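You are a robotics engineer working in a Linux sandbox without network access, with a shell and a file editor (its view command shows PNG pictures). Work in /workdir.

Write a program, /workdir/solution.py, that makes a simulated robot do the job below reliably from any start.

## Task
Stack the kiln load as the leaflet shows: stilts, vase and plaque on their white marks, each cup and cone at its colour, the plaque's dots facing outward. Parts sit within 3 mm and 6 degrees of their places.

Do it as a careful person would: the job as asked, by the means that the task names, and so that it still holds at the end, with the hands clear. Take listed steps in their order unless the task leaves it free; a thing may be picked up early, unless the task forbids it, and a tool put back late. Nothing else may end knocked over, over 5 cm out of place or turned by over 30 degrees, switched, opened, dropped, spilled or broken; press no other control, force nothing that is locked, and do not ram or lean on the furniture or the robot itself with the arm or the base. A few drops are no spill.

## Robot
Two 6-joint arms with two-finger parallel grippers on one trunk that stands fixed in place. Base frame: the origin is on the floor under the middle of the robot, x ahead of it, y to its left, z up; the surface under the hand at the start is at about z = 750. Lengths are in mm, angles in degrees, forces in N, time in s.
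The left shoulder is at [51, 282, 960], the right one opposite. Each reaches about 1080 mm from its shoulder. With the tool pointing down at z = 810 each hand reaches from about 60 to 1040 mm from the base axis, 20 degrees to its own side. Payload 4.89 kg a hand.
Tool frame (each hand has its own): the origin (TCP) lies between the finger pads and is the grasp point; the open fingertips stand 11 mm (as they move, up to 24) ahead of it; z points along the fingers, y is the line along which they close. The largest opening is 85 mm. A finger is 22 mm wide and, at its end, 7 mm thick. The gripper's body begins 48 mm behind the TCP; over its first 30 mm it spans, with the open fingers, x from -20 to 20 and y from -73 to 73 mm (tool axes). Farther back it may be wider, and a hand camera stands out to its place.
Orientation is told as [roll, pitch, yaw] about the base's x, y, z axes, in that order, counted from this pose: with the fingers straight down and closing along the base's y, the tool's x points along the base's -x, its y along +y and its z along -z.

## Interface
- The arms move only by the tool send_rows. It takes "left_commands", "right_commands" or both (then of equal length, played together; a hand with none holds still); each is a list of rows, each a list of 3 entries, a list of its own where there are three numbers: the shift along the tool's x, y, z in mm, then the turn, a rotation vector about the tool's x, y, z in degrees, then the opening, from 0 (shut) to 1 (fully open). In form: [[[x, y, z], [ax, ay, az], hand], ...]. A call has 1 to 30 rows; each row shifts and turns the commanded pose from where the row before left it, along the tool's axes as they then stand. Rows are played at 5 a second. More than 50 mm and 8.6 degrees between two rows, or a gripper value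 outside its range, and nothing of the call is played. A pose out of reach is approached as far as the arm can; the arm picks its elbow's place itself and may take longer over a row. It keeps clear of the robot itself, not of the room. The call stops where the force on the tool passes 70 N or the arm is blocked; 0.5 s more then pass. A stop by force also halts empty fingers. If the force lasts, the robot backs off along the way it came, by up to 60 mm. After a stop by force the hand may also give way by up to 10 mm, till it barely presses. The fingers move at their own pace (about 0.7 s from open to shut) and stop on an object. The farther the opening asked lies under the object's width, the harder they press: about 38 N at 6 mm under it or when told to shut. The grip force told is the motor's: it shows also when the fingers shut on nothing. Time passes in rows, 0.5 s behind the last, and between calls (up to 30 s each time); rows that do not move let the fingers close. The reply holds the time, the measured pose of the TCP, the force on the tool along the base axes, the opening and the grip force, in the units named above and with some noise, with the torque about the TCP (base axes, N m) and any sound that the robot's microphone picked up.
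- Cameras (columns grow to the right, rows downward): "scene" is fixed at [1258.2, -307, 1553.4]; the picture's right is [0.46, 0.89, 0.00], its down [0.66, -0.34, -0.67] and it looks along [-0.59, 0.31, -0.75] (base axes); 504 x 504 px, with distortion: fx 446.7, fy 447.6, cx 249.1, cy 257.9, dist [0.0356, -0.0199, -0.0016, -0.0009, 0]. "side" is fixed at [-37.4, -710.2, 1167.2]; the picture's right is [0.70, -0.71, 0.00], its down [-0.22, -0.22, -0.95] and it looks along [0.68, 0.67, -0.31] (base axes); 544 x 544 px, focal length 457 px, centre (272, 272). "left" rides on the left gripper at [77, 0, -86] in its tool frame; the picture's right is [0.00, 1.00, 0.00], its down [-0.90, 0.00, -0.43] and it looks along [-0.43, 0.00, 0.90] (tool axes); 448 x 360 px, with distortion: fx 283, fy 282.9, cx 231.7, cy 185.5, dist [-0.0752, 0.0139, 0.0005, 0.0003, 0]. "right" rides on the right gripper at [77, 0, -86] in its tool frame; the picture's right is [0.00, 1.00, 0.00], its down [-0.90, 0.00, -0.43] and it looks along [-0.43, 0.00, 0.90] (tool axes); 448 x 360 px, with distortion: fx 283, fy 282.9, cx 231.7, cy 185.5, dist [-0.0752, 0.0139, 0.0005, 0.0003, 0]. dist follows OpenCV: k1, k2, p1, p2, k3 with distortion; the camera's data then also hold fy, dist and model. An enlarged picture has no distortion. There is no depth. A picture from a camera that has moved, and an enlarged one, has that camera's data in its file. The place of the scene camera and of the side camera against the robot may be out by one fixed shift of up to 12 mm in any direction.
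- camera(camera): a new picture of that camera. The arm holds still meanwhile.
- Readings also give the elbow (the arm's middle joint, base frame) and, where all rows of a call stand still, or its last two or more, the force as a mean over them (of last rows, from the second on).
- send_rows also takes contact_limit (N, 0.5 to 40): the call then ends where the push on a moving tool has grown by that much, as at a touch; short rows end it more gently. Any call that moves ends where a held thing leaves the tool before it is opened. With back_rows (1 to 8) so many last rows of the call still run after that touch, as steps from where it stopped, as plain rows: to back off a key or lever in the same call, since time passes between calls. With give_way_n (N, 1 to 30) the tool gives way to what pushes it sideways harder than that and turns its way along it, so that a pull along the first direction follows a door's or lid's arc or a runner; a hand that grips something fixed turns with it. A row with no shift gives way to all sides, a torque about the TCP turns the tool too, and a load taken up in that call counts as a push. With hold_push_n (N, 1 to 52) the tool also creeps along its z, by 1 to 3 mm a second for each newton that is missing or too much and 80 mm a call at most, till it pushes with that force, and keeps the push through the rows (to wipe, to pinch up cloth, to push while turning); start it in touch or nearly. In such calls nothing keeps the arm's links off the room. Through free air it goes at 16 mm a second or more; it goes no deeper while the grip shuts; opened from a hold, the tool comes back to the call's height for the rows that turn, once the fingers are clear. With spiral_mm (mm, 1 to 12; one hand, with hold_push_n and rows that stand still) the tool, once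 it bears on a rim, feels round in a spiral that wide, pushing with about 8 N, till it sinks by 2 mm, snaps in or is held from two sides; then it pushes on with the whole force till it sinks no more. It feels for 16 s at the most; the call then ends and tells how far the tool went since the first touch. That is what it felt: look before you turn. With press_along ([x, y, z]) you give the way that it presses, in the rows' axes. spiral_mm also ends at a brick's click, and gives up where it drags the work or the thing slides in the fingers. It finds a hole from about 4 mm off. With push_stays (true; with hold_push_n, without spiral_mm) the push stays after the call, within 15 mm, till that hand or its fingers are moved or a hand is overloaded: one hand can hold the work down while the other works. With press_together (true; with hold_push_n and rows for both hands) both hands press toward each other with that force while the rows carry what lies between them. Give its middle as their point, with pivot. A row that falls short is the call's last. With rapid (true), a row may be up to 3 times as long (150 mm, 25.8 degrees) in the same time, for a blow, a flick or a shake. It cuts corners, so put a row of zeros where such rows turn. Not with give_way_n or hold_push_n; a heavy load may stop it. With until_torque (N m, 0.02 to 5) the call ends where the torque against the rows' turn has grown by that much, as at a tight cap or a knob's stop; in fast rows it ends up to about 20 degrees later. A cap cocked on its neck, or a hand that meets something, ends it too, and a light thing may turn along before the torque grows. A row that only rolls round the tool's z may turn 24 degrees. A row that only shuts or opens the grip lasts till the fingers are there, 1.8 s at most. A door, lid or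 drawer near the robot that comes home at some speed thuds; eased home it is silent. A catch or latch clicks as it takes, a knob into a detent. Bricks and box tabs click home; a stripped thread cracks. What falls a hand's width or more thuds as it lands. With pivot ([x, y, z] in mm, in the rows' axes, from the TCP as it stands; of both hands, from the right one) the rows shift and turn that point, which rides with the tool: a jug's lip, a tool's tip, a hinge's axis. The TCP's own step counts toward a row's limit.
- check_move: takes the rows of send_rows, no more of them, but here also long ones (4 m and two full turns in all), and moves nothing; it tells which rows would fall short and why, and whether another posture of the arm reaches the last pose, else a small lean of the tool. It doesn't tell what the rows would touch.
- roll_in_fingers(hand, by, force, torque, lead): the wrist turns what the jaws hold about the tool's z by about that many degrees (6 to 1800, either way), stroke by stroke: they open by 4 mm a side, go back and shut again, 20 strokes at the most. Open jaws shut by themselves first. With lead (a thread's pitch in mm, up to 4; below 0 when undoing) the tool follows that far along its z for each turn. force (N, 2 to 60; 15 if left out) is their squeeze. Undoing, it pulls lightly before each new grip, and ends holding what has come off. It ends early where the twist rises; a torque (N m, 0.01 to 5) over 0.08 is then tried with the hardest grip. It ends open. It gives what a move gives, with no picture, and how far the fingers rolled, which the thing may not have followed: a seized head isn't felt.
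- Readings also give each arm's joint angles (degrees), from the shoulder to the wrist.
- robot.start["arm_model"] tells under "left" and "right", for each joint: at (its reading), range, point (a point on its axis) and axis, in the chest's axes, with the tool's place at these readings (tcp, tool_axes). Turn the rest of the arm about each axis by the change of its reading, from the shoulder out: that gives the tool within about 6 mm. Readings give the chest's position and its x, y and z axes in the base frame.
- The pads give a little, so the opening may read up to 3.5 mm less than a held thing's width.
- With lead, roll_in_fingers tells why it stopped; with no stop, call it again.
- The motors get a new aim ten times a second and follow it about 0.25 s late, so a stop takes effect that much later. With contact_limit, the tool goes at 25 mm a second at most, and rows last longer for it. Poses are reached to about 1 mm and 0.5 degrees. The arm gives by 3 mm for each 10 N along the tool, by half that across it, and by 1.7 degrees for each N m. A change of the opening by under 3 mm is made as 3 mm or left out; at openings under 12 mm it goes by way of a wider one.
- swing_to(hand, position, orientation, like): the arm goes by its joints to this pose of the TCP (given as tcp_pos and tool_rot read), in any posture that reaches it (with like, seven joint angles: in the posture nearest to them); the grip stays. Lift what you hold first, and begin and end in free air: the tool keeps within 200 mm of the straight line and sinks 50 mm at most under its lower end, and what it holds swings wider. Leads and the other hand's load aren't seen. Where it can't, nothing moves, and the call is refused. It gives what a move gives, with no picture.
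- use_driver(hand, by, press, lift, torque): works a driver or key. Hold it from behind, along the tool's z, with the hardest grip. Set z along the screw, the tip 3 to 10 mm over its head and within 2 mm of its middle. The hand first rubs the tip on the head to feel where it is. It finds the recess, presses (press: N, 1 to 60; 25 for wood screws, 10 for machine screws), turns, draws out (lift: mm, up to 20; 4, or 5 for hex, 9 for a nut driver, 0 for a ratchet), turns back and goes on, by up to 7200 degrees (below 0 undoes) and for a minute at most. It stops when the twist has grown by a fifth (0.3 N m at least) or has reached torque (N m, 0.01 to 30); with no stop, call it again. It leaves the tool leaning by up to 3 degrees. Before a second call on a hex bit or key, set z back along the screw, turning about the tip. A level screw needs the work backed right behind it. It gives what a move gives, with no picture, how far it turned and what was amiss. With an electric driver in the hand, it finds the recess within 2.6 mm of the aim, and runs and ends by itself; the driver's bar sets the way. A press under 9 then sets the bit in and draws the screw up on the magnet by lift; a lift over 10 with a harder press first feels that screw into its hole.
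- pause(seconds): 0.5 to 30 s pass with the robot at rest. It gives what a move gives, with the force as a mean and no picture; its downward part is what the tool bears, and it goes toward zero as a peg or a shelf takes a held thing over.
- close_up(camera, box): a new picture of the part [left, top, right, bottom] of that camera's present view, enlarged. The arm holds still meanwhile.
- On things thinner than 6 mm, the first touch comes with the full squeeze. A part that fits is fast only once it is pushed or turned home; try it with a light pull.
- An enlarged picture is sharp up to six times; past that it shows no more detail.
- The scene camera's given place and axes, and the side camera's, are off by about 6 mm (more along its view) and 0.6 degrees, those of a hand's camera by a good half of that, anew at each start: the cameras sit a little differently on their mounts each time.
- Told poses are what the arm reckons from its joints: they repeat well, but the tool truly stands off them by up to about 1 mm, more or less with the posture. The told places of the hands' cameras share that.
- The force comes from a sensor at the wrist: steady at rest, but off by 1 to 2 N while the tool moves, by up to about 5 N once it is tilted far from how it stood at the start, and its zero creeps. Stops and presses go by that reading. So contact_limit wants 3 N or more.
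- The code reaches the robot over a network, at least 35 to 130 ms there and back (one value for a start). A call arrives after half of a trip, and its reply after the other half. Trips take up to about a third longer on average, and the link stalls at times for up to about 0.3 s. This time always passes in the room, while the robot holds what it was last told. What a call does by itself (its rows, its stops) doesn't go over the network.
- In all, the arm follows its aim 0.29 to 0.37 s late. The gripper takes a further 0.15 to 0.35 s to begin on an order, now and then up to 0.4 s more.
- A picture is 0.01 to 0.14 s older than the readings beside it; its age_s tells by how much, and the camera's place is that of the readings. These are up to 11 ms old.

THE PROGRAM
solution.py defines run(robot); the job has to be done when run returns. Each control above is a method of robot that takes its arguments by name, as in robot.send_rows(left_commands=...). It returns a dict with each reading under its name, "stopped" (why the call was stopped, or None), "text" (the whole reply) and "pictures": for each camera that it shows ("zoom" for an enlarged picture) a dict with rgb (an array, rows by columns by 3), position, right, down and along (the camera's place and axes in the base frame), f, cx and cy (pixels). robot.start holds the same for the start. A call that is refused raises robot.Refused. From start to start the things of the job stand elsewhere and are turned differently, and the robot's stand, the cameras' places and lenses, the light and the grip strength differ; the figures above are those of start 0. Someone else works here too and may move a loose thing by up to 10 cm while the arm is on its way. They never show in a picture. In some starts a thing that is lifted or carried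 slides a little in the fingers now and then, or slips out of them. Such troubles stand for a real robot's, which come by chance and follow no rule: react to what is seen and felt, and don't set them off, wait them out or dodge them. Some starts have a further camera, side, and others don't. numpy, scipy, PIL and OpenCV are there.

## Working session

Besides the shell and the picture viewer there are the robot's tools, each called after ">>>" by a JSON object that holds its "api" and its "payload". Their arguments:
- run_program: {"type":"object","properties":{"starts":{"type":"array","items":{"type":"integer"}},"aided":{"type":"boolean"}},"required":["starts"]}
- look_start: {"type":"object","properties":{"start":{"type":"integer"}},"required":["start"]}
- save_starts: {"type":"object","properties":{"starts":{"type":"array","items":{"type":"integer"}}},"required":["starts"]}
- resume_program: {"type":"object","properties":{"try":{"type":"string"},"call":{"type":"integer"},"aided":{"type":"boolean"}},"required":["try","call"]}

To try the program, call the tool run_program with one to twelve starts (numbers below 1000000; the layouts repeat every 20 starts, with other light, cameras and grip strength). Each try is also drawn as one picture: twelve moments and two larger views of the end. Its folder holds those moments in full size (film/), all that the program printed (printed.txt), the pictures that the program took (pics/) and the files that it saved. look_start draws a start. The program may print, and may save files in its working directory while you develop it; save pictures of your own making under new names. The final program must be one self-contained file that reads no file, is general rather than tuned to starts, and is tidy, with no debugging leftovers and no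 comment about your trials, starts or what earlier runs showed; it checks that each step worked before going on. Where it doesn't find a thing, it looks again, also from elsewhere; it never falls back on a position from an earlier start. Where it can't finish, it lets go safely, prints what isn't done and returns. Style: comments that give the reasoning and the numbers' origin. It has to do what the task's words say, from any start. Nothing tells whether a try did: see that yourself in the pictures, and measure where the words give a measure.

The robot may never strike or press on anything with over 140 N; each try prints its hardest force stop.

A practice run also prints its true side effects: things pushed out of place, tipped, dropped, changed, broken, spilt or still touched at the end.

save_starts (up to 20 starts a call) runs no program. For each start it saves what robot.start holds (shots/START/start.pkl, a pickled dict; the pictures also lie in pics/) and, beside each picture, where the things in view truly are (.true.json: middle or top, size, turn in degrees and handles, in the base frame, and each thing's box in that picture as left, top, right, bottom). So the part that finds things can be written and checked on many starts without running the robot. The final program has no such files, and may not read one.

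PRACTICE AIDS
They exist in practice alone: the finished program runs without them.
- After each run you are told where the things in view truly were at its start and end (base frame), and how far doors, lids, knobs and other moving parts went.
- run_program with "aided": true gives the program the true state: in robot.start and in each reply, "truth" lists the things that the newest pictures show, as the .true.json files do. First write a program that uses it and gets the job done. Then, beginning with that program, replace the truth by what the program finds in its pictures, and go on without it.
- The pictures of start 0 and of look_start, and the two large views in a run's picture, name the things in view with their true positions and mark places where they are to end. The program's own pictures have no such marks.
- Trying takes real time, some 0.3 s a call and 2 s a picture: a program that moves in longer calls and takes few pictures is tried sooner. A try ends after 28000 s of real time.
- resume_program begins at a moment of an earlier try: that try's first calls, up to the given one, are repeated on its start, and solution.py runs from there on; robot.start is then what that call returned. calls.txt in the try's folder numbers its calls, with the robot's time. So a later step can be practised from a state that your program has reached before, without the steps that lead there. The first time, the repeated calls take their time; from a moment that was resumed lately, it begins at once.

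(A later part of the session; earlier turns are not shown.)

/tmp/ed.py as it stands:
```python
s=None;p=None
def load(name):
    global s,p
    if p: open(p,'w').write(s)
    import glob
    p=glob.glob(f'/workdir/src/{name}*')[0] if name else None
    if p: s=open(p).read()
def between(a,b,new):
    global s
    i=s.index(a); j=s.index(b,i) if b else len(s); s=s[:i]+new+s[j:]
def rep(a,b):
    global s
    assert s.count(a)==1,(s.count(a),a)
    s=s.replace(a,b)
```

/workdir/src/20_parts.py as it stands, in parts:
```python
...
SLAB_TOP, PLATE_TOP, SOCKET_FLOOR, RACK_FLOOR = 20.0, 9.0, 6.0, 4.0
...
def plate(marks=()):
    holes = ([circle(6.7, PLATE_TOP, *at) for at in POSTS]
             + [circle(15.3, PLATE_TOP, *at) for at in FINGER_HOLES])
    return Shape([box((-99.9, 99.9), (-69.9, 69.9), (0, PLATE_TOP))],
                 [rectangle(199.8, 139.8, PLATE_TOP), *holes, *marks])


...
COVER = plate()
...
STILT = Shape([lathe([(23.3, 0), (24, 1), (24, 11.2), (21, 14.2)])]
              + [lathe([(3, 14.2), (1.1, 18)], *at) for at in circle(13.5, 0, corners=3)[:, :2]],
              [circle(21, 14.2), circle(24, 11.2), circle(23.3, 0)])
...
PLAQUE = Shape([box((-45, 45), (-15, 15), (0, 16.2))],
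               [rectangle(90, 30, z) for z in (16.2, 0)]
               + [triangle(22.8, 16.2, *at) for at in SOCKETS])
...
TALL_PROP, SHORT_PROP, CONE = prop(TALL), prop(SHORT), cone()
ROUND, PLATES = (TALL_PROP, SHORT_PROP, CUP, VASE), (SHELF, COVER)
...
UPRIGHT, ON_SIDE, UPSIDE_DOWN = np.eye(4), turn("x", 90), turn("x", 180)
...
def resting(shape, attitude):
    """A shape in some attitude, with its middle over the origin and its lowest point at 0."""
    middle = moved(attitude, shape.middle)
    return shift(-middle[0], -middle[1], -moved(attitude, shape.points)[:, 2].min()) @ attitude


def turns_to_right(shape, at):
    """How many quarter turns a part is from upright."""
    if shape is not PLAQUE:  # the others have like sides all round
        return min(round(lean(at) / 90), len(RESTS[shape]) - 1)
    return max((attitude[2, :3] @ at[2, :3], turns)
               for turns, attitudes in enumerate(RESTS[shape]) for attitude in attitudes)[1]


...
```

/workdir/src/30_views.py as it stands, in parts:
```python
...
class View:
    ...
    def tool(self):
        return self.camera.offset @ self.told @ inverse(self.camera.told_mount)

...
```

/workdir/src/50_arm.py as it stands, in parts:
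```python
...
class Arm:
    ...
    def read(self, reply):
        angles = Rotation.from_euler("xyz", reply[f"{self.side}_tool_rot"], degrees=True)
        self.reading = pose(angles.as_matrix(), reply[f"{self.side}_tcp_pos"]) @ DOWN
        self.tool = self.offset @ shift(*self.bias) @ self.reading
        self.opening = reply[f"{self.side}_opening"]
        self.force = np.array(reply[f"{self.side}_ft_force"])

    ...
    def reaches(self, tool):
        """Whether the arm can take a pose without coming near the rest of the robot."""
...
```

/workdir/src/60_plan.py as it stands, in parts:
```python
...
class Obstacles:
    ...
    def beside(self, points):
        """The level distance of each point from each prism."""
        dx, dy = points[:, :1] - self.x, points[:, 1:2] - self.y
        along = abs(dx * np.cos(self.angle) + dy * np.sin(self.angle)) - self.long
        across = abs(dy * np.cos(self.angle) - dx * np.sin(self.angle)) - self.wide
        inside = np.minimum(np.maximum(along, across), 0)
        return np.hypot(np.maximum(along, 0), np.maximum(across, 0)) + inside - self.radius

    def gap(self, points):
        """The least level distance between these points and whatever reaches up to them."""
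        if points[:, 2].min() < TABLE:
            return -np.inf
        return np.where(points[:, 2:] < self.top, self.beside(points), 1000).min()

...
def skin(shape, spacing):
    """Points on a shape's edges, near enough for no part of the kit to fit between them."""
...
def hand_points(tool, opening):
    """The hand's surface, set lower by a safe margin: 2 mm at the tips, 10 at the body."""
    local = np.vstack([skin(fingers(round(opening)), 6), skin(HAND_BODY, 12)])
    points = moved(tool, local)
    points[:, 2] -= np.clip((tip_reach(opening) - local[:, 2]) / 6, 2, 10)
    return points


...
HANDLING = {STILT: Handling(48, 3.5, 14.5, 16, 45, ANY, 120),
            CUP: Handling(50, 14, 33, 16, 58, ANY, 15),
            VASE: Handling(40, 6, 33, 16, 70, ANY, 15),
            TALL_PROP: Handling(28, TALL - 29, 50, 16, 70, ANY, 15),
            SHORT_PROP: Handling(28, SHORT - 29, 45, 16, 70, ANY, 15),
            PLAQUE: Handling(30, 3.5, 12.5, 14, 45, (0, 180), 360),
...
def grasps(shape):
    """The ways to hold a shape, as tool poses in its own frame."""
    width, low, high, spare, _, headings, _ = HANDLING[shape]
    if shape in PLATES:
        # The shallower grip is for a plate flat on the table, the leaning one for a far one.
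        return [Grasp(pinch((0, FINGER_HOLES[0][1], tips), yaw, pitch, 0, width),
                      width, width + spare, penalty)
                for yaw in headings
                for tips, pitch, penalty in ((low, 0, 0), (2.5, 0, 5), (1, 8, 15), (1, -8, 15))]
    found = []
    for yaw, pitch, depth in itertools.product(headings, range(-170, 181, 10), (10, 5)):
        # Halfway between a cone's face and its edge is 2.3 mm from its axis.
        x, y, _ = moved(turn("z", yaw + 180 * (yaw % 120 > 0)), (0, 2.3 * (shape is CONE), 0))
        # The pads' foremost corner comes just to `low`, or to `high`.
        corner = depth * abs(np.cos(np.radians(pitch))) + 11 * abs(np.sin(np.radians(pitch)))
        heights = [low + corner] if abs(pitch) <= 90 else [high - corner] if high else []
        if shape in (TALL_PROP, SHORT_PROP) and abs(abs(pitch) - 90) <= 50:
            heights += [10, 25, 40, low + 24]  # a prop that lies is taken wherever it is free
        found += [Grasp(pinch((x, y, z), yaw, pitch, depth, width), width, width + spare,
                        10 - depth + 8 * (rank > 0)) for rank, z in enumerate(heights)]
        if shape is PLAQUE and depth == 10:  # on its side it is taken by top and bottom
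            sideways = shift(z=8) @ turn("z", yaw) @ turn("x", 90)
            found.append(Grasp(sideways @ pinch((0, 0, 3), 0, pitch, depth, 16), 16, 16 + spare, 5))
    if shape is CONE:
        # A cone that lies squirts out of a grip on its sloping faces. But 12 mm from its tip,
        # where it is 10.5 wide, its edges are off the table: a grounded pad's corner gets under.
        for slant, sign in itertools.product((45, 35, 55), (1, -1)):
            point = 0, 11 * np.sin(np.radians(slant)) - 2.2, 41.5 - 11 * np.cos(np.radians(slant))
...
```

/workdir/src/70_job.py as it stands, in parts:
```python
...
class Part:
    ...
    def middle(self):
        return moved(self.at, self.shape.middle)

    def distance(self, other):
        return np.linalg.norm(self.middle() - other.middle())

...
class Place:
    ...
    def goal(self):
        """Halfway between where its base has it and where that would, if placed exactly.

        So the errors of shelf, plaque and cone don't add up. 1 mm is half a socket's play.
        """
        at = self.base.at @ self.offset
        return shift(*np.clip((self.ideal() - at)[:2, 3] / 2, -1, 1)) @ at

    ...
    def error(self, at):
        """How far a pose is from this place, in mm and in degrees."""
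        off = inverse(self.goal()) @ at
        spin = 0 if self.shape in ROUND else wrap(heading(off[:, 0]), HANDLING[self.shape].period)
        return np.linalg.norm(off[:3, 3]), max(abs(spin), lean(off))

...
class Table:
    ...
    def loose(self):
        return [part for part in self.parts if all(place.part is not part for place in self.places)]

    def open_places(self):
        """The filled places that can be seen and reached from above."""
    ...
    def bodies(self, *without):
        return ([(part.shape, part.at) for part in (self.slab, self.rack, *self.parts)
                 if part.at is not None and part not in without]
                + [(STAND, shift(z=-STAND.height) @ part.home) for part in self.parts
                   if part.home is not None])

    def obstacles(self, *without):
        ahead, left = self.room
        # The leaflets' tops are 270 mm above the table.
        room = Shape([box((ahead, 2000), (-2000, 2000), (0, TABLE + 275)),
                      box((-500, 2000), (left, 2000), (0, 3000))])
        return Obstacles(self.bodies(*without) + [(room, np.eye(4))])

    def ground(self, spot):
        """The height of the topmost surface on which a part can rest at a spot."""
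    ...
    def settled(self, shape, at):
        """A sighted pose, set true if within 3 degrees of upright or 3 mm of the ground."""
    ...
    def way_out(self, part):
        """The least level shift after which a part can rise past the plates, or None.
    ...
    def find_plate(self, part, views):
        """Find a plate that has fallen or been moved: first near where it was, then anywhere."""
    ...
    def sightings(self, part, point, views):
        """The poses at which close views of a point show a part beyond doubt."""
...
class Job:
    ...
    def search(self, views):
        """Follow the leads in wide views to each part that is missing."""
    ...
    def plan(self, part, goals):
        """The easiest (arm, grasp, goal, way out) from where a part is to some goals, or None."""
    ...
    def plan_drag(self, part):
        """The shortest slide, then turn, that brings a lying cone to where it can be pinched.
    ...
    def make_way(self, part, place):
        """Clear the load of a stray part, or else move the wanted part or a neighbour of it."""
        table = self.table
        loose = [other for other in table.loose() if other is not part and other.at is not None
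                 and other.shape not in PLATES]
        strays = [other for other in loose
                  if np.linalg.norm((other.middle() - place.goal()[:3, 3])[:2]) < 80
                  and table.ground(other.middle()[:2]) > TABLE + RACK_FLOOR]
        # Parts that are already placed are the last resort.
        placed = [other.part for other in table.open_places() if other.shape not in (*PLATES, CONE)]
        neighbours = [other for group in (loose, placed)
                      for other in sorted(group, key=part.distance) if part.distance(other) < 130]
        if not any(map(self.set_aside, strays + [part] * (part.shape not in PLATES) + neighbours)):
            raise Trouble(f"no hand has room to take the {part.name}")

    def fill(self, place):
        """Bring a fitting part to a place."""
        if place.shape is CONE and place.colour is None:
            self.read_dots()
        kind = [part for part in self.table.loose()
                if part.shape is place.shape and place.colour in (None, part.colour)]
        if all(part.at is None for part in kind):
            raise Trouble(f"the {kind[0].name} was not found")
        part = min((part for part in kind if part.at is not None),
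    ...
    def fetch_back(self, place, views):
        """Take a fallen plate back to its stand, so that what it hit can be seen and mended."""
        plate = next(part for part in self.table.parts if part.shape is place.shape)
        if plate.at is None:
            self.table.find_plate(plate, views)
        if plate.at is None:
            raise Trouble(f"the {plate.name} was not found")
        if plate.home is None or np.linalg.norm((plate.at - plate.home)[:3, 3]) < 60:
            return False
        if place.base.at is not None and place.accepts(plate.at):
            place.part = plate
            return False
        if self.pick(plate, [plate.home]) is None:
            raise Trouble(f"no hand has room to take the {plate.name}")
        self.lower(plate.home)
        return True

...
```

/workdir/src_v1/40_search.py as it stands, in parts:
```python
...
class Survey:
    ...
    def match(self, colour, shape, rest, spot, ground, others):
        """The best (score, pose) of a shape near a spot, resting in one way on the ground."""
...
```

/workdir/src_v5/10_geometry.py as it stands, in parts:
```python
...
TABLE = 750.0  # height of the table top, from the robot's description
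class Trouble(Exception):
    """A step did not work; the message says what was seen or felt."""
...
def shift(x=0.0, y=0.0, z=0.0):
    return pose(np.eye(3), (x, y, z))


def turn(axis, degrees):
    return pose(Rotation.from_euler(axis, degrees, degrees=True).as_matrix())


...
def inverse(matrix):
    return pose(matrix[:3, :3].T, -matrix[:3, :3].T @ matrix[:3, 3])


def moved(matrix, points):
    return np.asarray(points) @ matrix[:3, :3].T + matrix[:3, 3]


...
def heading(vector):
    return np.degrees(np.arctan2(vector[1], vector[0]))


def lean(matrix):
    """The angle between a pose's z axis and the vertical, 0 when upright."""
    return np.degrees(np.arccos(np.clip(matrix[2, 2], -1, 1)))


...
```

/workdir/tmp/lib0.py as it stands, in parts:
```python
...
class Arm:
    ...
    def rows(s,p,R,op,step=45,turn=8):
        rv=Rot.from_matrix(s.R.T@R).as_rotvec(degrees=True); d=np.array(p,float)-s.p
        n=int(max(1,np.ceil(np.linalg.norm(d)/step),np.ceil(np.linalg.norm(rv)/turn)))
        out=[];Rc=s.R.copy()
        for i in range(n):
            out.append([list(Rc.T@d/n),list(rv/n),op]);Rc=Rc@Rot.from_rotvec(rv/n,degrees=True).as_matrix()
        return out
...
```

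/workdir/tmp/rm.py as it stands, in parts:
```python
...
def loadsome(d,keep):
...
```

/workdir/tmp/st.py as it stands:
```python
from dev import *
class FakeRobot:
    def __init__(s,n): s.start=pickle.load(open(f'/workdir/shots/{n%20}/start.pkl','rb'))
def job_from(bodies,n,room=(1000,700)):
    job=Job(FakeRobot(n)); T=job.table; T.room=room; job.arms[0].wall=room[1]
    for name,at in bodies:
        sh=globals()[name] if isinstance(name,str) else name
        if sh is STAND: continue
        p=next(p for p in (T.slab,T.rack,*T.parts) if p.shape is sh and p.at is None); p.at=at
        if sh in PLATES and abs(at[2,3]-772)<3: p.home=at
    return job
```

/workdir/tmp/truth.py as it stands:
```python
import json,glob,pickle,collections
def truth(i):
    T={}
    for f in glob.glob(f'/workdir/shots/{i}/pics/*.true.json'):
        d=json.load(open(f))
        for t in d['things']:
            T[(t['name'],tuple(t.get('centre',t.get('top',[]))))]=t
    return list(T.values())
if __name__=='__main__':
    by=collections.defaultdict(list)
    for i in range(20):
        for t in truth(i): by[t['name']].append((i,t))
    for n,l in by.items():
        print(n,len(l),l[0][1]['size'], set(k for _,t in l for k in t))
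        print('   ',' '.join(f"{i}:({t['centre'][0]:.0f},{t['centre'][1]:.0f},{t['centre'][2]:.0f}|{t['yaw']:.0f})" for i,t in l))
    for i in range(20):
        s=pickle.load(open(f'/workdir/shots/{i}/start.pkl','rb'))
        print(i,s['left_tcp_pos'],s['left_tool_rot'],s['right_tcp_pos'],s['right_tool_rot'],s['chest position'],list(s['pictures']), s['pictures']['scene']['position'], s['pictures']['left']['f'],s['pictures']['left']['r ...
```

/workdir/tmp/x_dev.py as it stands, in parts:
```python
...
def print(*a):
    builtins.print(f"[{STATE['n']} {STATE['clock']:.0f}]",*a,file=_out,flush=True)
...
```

View /workdir/runs/030_start136/film.png

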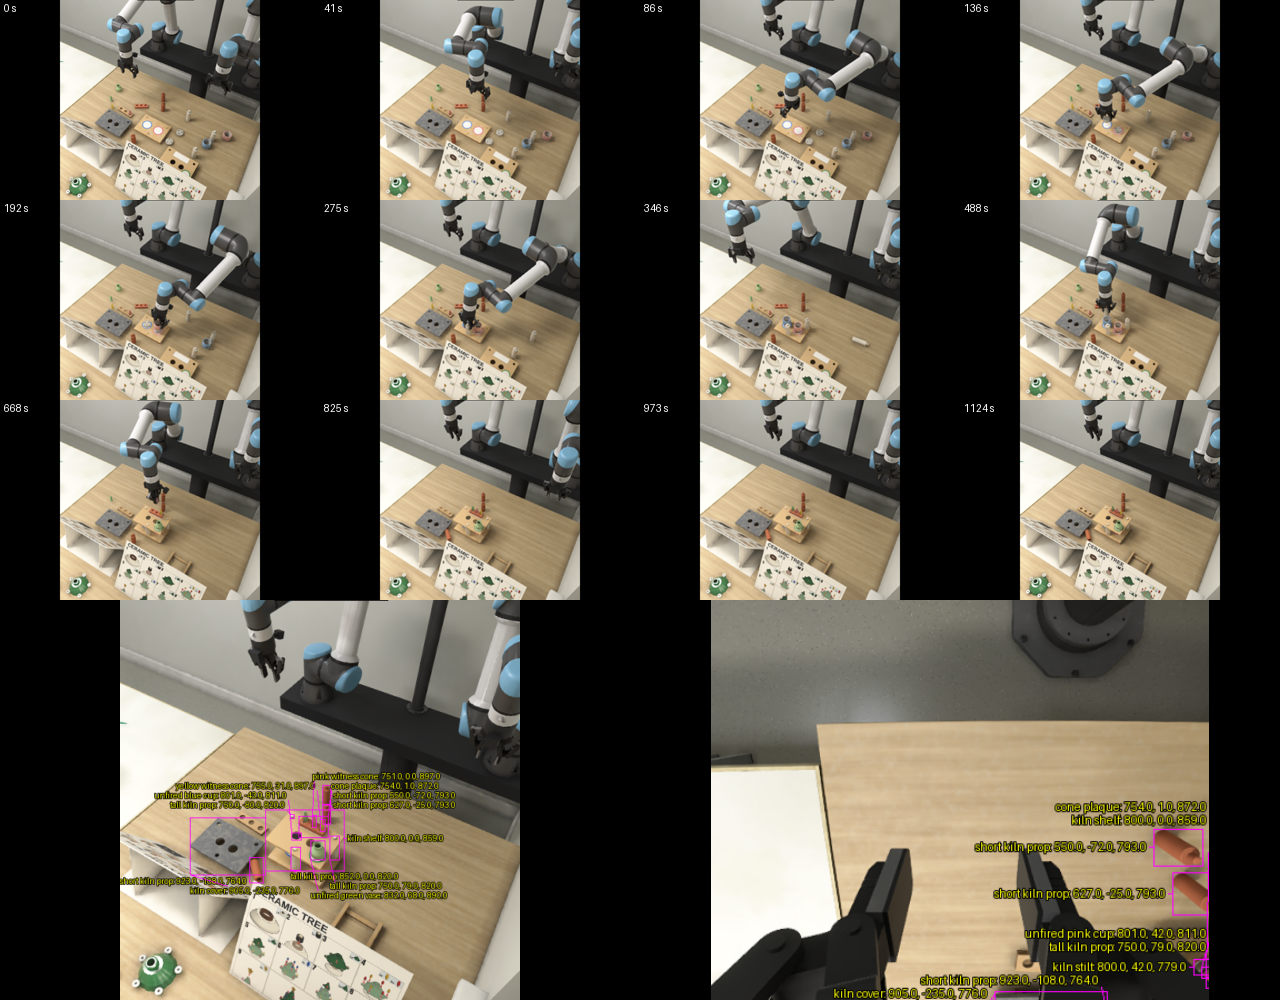

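```bash
cd /workdir/tmp && cat s.py; python3 s.py 030_start136 448 450 452; cat > w4.py <<'EOF'
from st import *
import dev
from rm import loadsome
V=loadsome('030_start136',lambda e:e['n'] in range(400,453) and e['fits'] or e['n'] in range(447,453))
f=[v for v in V if v.e['fits']][-1].e['fits'][0]
job=job_from(f['others'],16,(1034,598)); T=job.table
for pl,col in zip(T.cups,('pink','blue')): pl.colour=col
for pl in T.places:
    c=[p for p in T.loose() if p.shape is pl.shape and p.at is not None and pl.base.at is not None and pl.error(p.at)[0]<4]
    if c: pl.part=c[0]
part=[p for p in T.parts if p.at is None][0]
part.at=T.settled(part.shape,next(T.sightings(part,np.array([922,-108,764.]),V[-3:])))
pickle.dump([(p.name,p.at) for p in (T.slab,T.rack,*T.parts)],open('case136.pkl','wb'))
print(part.middle(),heading(part.at[:2,2]),T.way_out(part))
O=T.obstacles(part); rows=[]
for g in grasps(part.shape):
    t=part.at@g.tool
    if abs(t[2,1])>0.55 or 180-lean(t)>65: continue
    for arm in job.arms:
        if arm.reaches(t) and arm.reaches(shift(z=60)@t):
            P=hand_points(t,g.opening); B=np.where(P[:,2:]<O.top,O.beside(P),1000); i,j=np.unravel_index(B.argmin(),B.shape)
            rows.append((round(O.gap(P),1),arm.side,round(180-lean(t)),round(t[2,1],2),g.opening,round(g.tool[2,3]),'obst',round(O.x[j]),round(O.y[j]),round(O.top[j]),'pt',moved(inverse(t),P[i]).round().tolist()))
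for r in sorted(rows,reverse=True)[:12]: print(r)
EOF
timeout 300 python3 w4.py
```

```text
# usage: s.py run n... : raw views
from dev import *
V,c=loadlog(sys.argv[1]); ims=[]
for n in map(int,sys.argv[2:]):
    v=min(V,key=lambda v:abs(v.e['n']-n)); im=np.uint8(v.rgb[:,:,::-1]).copy(); cv2.putText(im,f"{v.e['n']} {v.tag}",(5,20),0,0.6,(0,0,255),2); ims.append(im)
pack(ims,'/workdir/tmp/o.png')
NOTE studied short prop q=0.85 like 0.78 middle [ 922.4  -107.48  763.78] lean 91
[ 922.4  -107.48  764.48] -128.96808228732743 [10.   17.32  0.  ]
(np.float64(2.8), 'right', 11, np.float64(-0.0), 36, 12, 'obst', 800, 0, 864, 'pt', [16.0, 65.0, -80.0])
(np.float64(2.8), 'right', 11, np.float64(0.0), 36, 12, 'obst', 800, 0, 864, 'pt', [-16.0, -65.0, -80.0])
(np.float64(2.2), 'right', 11, np.float64(-0.0), 44, 12, 'obst', 800, 0, 864, 'pt', [16.0, 65.0, -80.0])
(np.float64(2.2), 'right', 11, np.float64(0.0), 44, 12, 'obst', 800, 0, 864, 'pt', [-16.0, -65.0, -80.0])
(np.float64(2.2), 'right', 11, np.float64(-0.0), 36, 13, 'obst', 800, 0, 864, 'pt', [16.0, 65.0, -80.0])
(np.float64(2.2), 'right', 11, np.float64(0.0), 36, 13, 'obst', 800, 0, 864, 'pt', [-16.0, -65.0, -80.0])
(np.float64(1.6), 'right', 11, np.float64(-0.0), 44, 13, 'obst', 800, 0, 864, 'pt', [16.0, 65.0, -80.0])
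(np.float64(1.6), 'right', 11, np.float64(0.0), 44, 13, 'obst', 800, 0, 864, 'pt', [-16.0, -65.0, -80.0])
(np.float64(-6.5), 'right', 11, np.float64(-0.0), 36, 27, 'obst', 800, 0, 864, 'pt', [16.0, 65.0, -80.0])
(np.float64(-6.5), 'right', 11, np.float64(0.0), 36, 27, 'obst', 800, 0, 864, 'pt', [-16.0, -65.0, -80.0])
(np.float64(-7.1), 'right', 11, np.float64(-0.0), 36, 28, 'obst', 800, 0, 864, 'pt', [16.0, 65.0, -80.0])
(np.float64(-7.1), 'right', 11, np.float64(0.0), 36, 28, 'obst', 800, 0, 864, 'pt', [-16.0, -65.0, -80.0])
```

View /workdir/tmp/o.png

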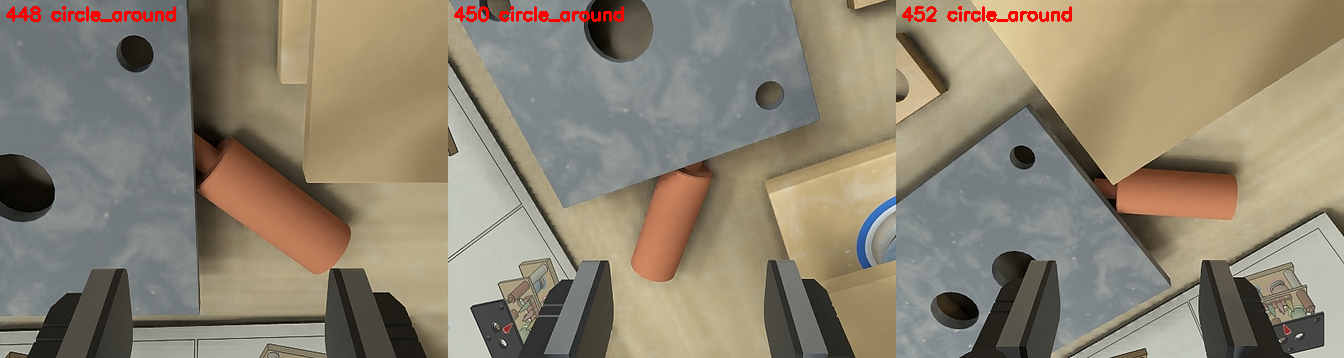

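```bash
cd /workdir/tmp && cat > sl.py <<'EOF'
import glob,re,numpy as np
tot=0;n=0
for d in sorted(glob.glob('/workdir/runs/0[23]*_start*')):
    try: L=open(d+'/log.txt').read().splitlines()
    except: continue
    if any('drop list' in l for l in L): continue
    n+=1; name='';grip=0
    for i,l in enumerate(L):
        m=re.match(r'\[\d+ \d+\] (stilt|\w+ cup|\w+ prop|shelf|vase|plaque|\w+ cone|cover)$',l)
        if m: name=m.group(1)
        if 'gripped' in l: grip=int(l.split()[1][:-1]); tot+=1
        if 'TROUBLE' in l and ('left the tool' in l or 'left the fingers' in l or 'askew' in l or 'swung' in l):
            t=int(l.split()[1][:-1]); row=re.search(r'row (\d+)',l)
            tr=[re.sub(' +',' ',x.split('TRUE')[1]) for x in L[i-4:i+6] if 'TRUE' in x and int(x.split()[1][:-1])>=t]
            print(d.split('/')[-1],name,'dt',t-grip,'row',row and row[1],'' if row else l[-30:],tr[-1:] )
print(n,tot)
EOF
python3 sl.py | cut -c1-150
```

```text
022_start1 pink cone dt 207 row 4  []
022_start1 pink cone dt 313 row 5  []
022_start1 pink cone dt 423 row 5  []
022_start10 pink cone dt 46 row 4  []
022_start4 pink cone dt 143 row 4  []
022_start4 pink cone dt 246 row 5  []
022_start4 pink cone dt 350 row 4  []
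023_start11 pink cup dt 2 row 7  [' unfired pink cup [553.0, 422.0, 775.0] yaw -168.0 tilt 91']
023_start9 stilt dt 2 row 6  [' kiln stilt [741.0, 151.0, 759.0] yaw -26.0 tilt 0']
023_start9 vase dt 2 row 7  [' unfired green vase [656.0, -330.0, 771.0] yaw 156.0 tilt 89']
026_start19 tall prop dt 2 row 5  [' tall kiln prop [662.0, 135.0, 801.0] yaw -138.0 tilt 0']
028_start115 vase dt 3 row 8  [' unfired green vase [490.0, -330.0, 771.0] yaw -179.0 tilt 88']
028_start115 short prop dt 2 row 6  [' short kiln prop [544.0, 179.0, 793.0] yaw -117.0 tilt 0']
028_start116 pink cup dt 2 row 7  [' unfired pink cup [539.0, 460.0, 775.0] yaw -114.0 tilt 91']
028_start116 tall prop dt 1 row 5  []
028_start116 plaque dt 4 row None que lies askew in the fingers. [' cone plaque [543.0, 38.0, 795.0] yaw -29.0 tilt 90']
028_start117 short prop dt 2 row 6  [' short kiln prop [465.0, 93.0, 793.0] yaw -98.0 tilt 1']
028_start118 short prop dt 2 row 7  [' short kiln prop [610.0, 77.0, 764.0] yaw -17.0 tilt 90']
029_start116 stilt dt 2 row 6  [' kiln stilt [821.0, 141.0, 759.0] yaw 83.0 tilt 0']
029_start116 blue cup dt 1 row 6  [' unfired blue cup [726.0, 342.0, 773.0] yaw 179.0 tilt 0']
029_start116 short prop dt 1 row 5  [' short kiln prop [937.0, -44.0, 793.0] yaw -118.0 tilt 0']
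029_start123 stilt dt 3 row 13  [' kiln stilt [795.0, -36.0, 779.0] yaw 39.0 tilt 0']
029_start125 pink cup dt 2 row 6  [' unfired pink cup [491.0, 348.0, 773.0] yaw 154.0 tilt 0']
029_start125 plaque dt 2 row 6  [' cone plaque [612.0, -103.0, 758.0] yaw -104.0 tilt 0']
029_start128 short prop dt 2 row 6  [' short kiln prop [848.0, -18.0, 764.0] yaw 31.0 tilt 90']
029_start128 short prop dt 2 row 5  [' short kiln prop [595.0, -12.0, 770.0] yaw -72.0 tilt 81']
029_start128 short prop dt 2 row 5  [' short kiln prop [599.0, -23.0, 771.0] yaw 82.0 tilt 81']
029_start128 short prop dt 2 row 6  []
029_start130 tall prop dt 2 row 6  [' tall kiln prop [805.0, 155.0, 801.0] yaw 124.0 tilt 0']
029_start130 short prop dt 2 row 5  [' short kiln prop [500.0, -155.0, 793.0] yaw 139.0 tilt 0']
029_start132 pink cone dt 1 row 4  [' pink witness cone [751.0, -334.0, 754.0] yaw 163.0 tilt 90']
029_start132 pink cone dt 2 row 6  [' pink witness cone [732.0, -352.0, 754.0] yaw 140.0 tilt 90']
029_start132 short prop dt 1 row 5  []
030_start128 short prop dt 1 row 4  []
030_start136 tall prop dt 1 row 5  [' tall kiln prop [657.0, 409.0, 764.0] yaw 7.0 tilt 90']
030_start136 short prop dt 2 row 5  [' short kiln prop [923.0, -108.0, 764.0] yaw 141.0 tilt 90']
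57 973
```

```bash
cd /workdir/tmp && cat > mc2.py <<'EOF'
# Monte Carlo: a part slips near where it stood, and falls over
from st import *
import dev
cv2.setNumThreads(1)
L=pickle.load(open('layouts.pkl','rb'))
dev.debug=lambda *a:None
def inside(T,part,P):
    for shape,at in T.bodies(part):
        Q=moved(inverse(at),P)
        for pl in shape.planes:
            if ((Q@pl[:,:3].T+pl[:,3]).max(axis=1)<0).any(): return True
    return P[:,0].max()>T.room[0] or P[:,1].max()>T.room[1]
def case(seed,kinds=None):
    rng=np.random.default_rng(seed)
    while True:
        n=int(rng.integers(20)); B,room=L[n]
        if len(B)<21: continue
        job=job_from(B,n,room); T=job.table
        k=int(rng.integers(17))
        if T.places[k].shape in (*PLATES,STILT,PLAQUE) or kinds and T.places[k].shape not in kinds: continue
        for i,pl in enumerate(T.places[:k+1]):
            part=min((p for p in T.loose() if p.shape is pl.shape),key=lambda p:np.linalg.norm(p.middle()-pl.goal()[:3,3]))
            if i<k: part.at=pl.goal(); pl.part=part
        a=part.at[:2,3]
        for _ in range(30):
            xy=a+rng.normal(0,48,2)
            att=turn('z',rng.uniform(0,360))@ON_SIDE
            at=shift(*xy,750)@resting(part.shape,att)
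            if inside(T,part,moved(shift(z=0.5)@at,skin(part.shape,3))): continue
            if T.ground(xy) in (754,770): continue
            part.at=at
            return job,part,pl,n
def solve(job,part,pl):
    T=job.table; log=[]
    def pick(p,goals):
        r=job.plan(p,goals)
        if r: job.hold=p; job.cost=r[1].penalty; return r[2]
    def lower(goal,place=None):
        log.append(f'{job.hold.name}:{turns_to_right(job.hold.shape,goal)}'); job.hold.at=goal
        for q in T.places:
            if q.part is job.hold: q.part=None
        job.hold=None
    def drag(p):
        r=job.plan_drag(p)
        if r: p.at=p.at@r[1][-1]@inverse(r[1][0]); log.append('drag')
        return bool(r)
    job.pick,job.lower,job.drag=pick,lower,drag
    goals=[pl.goal()@turn('z',y) for y in range(0,360,HANDLING[part.shape].period)]
    try:
        for _ in range(6):
            if not turns_to_right(part.shape,part.at) and job.plan(part,goals): return True,log
            job.make_way(part,pl)
    except Trouble: pass
    return False,log
if __name__=='__main__':
    for seed in eval(sys.argv[1]):
        job,part,pl,n=case(seed); at=part.at.copy(); t0=time.time(); m=part.middle()-job.table.slab.at[:3,3]
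        ok,log=solve(job,part,pl)
        print(seed,'OK ' if ok else 'BAD',n,part.name,'rel',m.round(),'axis',heading(at[:2,2]).round(),log,round(time.time()-t0),flush=True)
EOF
export OMP_NUM_THREADS=1 OPENBLAS_NUM_THREADS=1
(timeout 560 python3 mc2.py 'range(0,300,2)' > m0.txt 2>&1 &) ; timeout 560 python3 mc2.py 'range(1,300,2)' > m1.txt 2>&1; sleep 5; cat m0.txt m1.txt | wc -l; cat m0.txt m1.txt | grep -c BAD;  cat m0.txt m1.txt | grep BAD | cut -c1-170
```

```text
162
8
50 BAD 15 short prop rel [ -14. -133.   14.] axis 6.0 ['short prop:0'] 10
136 BAD 2 green cone rel [  60. -142.    7.] axis -149.0 [] 7
140 BAD 12 green cone rel [ 196. -426.    7.] axis -10.0 [] 66
186 BAD 0 pink cone rel [  55. -220.    7.] axis 130.0 [] 8
192 BAD 16 yellow cone rel [  82. -315.    7.] axis 6.0 [] 6
41 BAD 16 short prop rel [140. -25.  14.] axis -144.0 [] 3
53 BAD 13 yellow cone rel [ 193. -339.    7.] axis 159.0 [] 22
105 BAD 5 pink cone rel [-128.  -59.    7.] axis 92.0 ['short prop:0'] 306
```

```bash
cd /workdir && cp -r src src_v6 && python3 - <<'EOF'
exec(open('/tmp/ed.py').read())
load('60')
rep('''range(-170, 181, 10), (10, 5)):''','''range(-170, 181, 10), (10, 5, 2)):''')
rep('''10 - depth + 8 * (rank > 0))''','''{10: 0, 5: 5, 2: 25}[depth] + 8 * (rank > 0))''')
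load('70')
between('''        loose = [other for other in table.loose() if other is not part and other.at is not None''','''    def fill(self''','''        loose = [other for other in table.loose() if other is not part and other.at is not None]
        small = [other for other in loose if other.shape not in PLATES]
        strays = [other for other in small
                  if np.linalg.norm((other.middle() - place.goal()[:3, 3])[:2]) < 80
                  and table.ground(other.middle()[:2]) > TABLE + RACK_FLOOR]
        # The last resorts are a waiting plate, and then the parts that are already placed.
        waiting = [other for other in loose if other.shape in PLATES]
        placed = [other.part for other in table.open_places() if other.shape not in (*PLATES, CONE)]
        neighbours = [other for group, reach in ((small, 130), (waiting, 180), (placed, 130))
                      for other in sorted(group, key=part.distance) if part.distance(other) < reach]
        if not any(map(self.set_aside, strays + [part] * (part.shape not in PLATES) + neighbours)):
            raise Trouble(f"no hand has room to take the {part.name}")

''')
load(None)
EOF
cd tmp; export OMP_NUM_THREADS=1 OPENBLAS_NUM_THREADS=1; cat > w5.py <<'EOF'
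from mc2 import *
job=Job(FakeRobot(16)); T=job.table; T.room=(1034,598); job.arms[0].wall=598
for p,(n,at) in zip((T.slab,T.rack,*T.parts),pickle.load(open('case136.pkl','rb'))):
    p.at=at
    if p.shape is COVER: p.home=at
T.shelf.home=shift(936,258,772)@turn('z',-91)
for pl in T.places:
    c=[p for p in T.loose() if p.shape is pl.shape and pl.error(p.at)[0]<4]
    if c: pl.part=c[0]
part=max([p for p in T.loose() if p.shape is SHORT_PROP],key=lambda p:lean(p.at))
dev.debug=print
print(solve(job,part,T.steps[6][0]))
EOF
(timeout 560 python3 mc2.py '[50,136,186,192,140]' > m2.txt 2>&1 &); timeout 200 python3 w5.py; timeout 300 python3 mc2.py '[41,53]'; sleep 20; cat m2.txt
```

```text
None
None
   plan right cost 6.9 lean 0 to 0 open 43
NOTE sets aside cover to [600. 120. 750.] lean 0
   plan right cost 63.1 lean 41 to 50 open 44
NOTE sets aside short prop to [460.   0. 750.] lean 0
   plan right cost 5.2 lean 10 to 10 open 44
(True, ['cover:0', 'short prop:0'])
41 BAD 16 short prop rel [140. -25.  14.] axis -144.0 [] 5
53 BAD 13 yellow cone rel [ 193. -339.    7.] axis 159.0 ['cover:0'] 96
50 BAD 15 short prop rel [ -14. -133.   14.] axis 6.0 ['short prop:0', 'cover:0'] 27
```

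```bash
cd /workdir && cat tmp/m2.txt; python3 - <<'EOF'
exec(open('/tmp/ed.py').read())
load('70')
rep('''        if plate.at is None:
            self.table.find_plate(plate, views)
        if plate.at is None:
''','''        if plate.at is not None:
            return False
        self.table.find_plate(plate, views)
        if plate.at is None:
''')
load(None)
EOF
cd tmp; export OMP_NUM_THREADS=1 OPENBLAS_NUM_THREADS=1; cat > w6.py <<'EOF'
import dev
g0=dev.grasps
dev.grasps=lambda s:[g for g in g0(s) if g.penalty not in (25,33,37,45)]
exec(open('w5.py').read())
EOF
timeout 200 python3 w6.py
```

```text
50 BAD 15 short prop rel [ -14. -133.   14.] axis 6.0 ['short prop:0', 'cover:0'] 27
136 BAD 2 green cone rel [  60. -142.    7.] axis -149.0 ['cover:0'] 109
None
None
   plan right cost 6.9 lean 0 to 0 open 43
NOTE sets aside cover to [600. 120. 750.] lean 0
None
   plan right cost 35.5 lean 11 to 10 open 44
NOTE sets aside short prop to [ 677.41 -118.4   764.  ] lean 90
   plan right cost 16.8 lean 30 to 60 open 44
NOTE sets aside short prop to [460.   0. 750.] lean 0
   plan right cost 5.2 lean 10 to 10 open 44
(True, ['cover:0', 'short prop:1', 'short prop:0'])
```

```bash
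cd /workdir && diff -r src src_v6; cp src_v6/60_plan.py src/; diff -r src src_v6 && echo same; cat final.sh build.sh; ls; wc -l src/*
```

```text
diff -r src/60_plan.py src_v6/60_plan.py
114c114
<     for yaw, pitch, depth in itertools.product(headings, range(-170, 181, 10), (10, 5, 2)):
---
>     for yaw, pitch, depth in itertools.product(headings, range(-170, 181, 10), (10, 5)):
123c123
<                         {10: 0, 5: 5, 2: 25}[depth] + 8 * (rank > 0)) for rank, z in enumerate(heights)]
---
>                         10 - depth + 8 * (rank > 0)) for rank, z in enumerate(heights)]
diff -r src/70_job.py src_v6/70_job.py
783,785c783,785
<         loose = [other for other in table.loose() if other is not part and other.at is not None]
<         small = [other for other in loose if other.shape not in PLATES]
<         strays = [other for other in small
---
>         loose = [other for other in table.loose() if other is not part and other.at is not None
>                  and other.shape not in PLATES]
>         strays = [other for other in loose
788,789c788
<         # The last resorts are a waiting plate, and then the parts that are already placed.
<         waiting = [other for other in loose if other.shape in PLATES]
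---
>         # Parts that are already placed are the last resort.
791,792c790,791
<         neighbours = [other for group, reach in ((small, 130), (waiting, 180), (placed, 130))
<                       for other in sorted(group, key=part.distance) if part.distance(other) < reach]
---
>         neighbours = [other for group in (loose, placed)
>                       for other in sorted(group, key=part.distance) if part.distance(other) < 130]
884,886c883,884
<         if plate.at is not None:
<             return False
<         self.table.find_plate(plate, views)
---
>         if plate.at is None:
>             self.table.find_plate(plate, views)
diff -r src/70_job.py src_v6/70_job.py
783,785c783,785
<         loose = [other for other in table.loose() if other is not part and other.at is not None]
<         small = [other for other in loose if other.shape not in PLATES]
<         strays = [other for other in small
---
>         loose = [other for other in table.loose() if other is not part and other.at is not None
>                  and other.shape not in PLATES]
>         strays = [other for other in loose
788,789c788
<         # The last resorts are a waiting plate, and then the parts that are already placed.
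<         waiting = [other for other in loose if other.shape in PLATES]
---
>         # Parts that are already placed are the last resort.
791,792c790,791
<         neighbours = [other for group, reach in ((small, 130), (waiting, 180), (placed, 130))
<                       for other in sorted(group, key=part.distance) if part.distance(other) < reach]
---
>         neighbours = [other for group in (loose, placed)
>                       for other in sorted(group, key=part.distance) if part.distance(other) < 130]
884,886c883,884
<         if plate.at is not None:
<             return False
<         self.table.find_plate(plate, views)
---
>         if plate.at is None:
>             self.table.find_plate(plate, views)
#!/bin/bash
# builds the final solution.py: src without the debug statements
cd /workdir; cat src/[0-9]*.py > /tmp/all.py
python3 - <<'PY'
import ast
src=open('/tmp/all.py').read(); lines=src.split('\n'); drop=set()
for n in ast.walk(ast.parse(src)):
    if isinstance(n,ast.Expr) and isinstance(n.value,ast.Call) and getattr(n.value.func,'id','')=='debug':
        drop|=set(range(n.lineno-1,n.end_lineno))
out='\n'.join(l for i,l in enumerate(lines) if i not in drop).replace('TROUBLE ','')
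ast.parse(out); open('solution.py','w').write(out)
print(len(out.split('\n')),'lines; long:',[i+1 for i,l in enumerate(out.split('\n')) if len(l)>100])
# unused names
t=ast.parse(out)
for f in ast.walk(t):
    if isinstance(f,ast.FunctionDef):
        st={n.id for n in ast.walk(f) if isinstance(n,ast.Name) and isinstance(n.ctx,ast.Store)}|{a.arg for a in f.args.args}
        ld={n.id for n in ast.walk(f) if isinstance(n,ast.Name) and isinstance(n.ctx,ast.Load)}
        if st-ld-{'_','self'}: print('unused in',f.name,st-ld-{'_','self'})
used={n.id for n in ast.walk(t) if isinstance(n,ast.Name) and isinstance(n.ctx,ast.Load)}|{n.attr for n in ast.walk(t) if isinstance(n,ast.Attribute) and isinstance(n.ctx,ast.Load)}
defs={f.name for f in ast.walk(t) if isinstance(f,(ast.FunctionDef,ast.ClassDef))}|{n.attr for n in ast.walk(t) if isinstance(n,ast.Attribute) and isinstance(n.ctx,ast.Store)}|{n.id for s in t.body if isinstance(s,ast.Assign) for n in ast.walk(s) if isinstance(n,ast.Name) and isinstance(n.ctx,ast.Store)}
print('never used:',defs-used-{'__init__'})
PY
#!/bin/bash
# usage: build.sh [extra files...]  -> solution.py
cd /workdir; cat src/[0-9]*.py "$@" > solution.py; python3 -m py_compile solution.py && wc -l solution.py; rm -rf __pycache__
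build.sh
final.sh
pics
runs
shots
solution.py
src
src_v1
src_v2
src_v3
src_v4
src_v5
src_v6
start0
tmp
   147 src/10_geometry.py
   110 src/20_parts.py
   255 src/30_views.py
   241 src/40_search.py
   196 src/50_arm.py
   149 src/60_plan.py
   922 src/70_job.py
  2020 total
```

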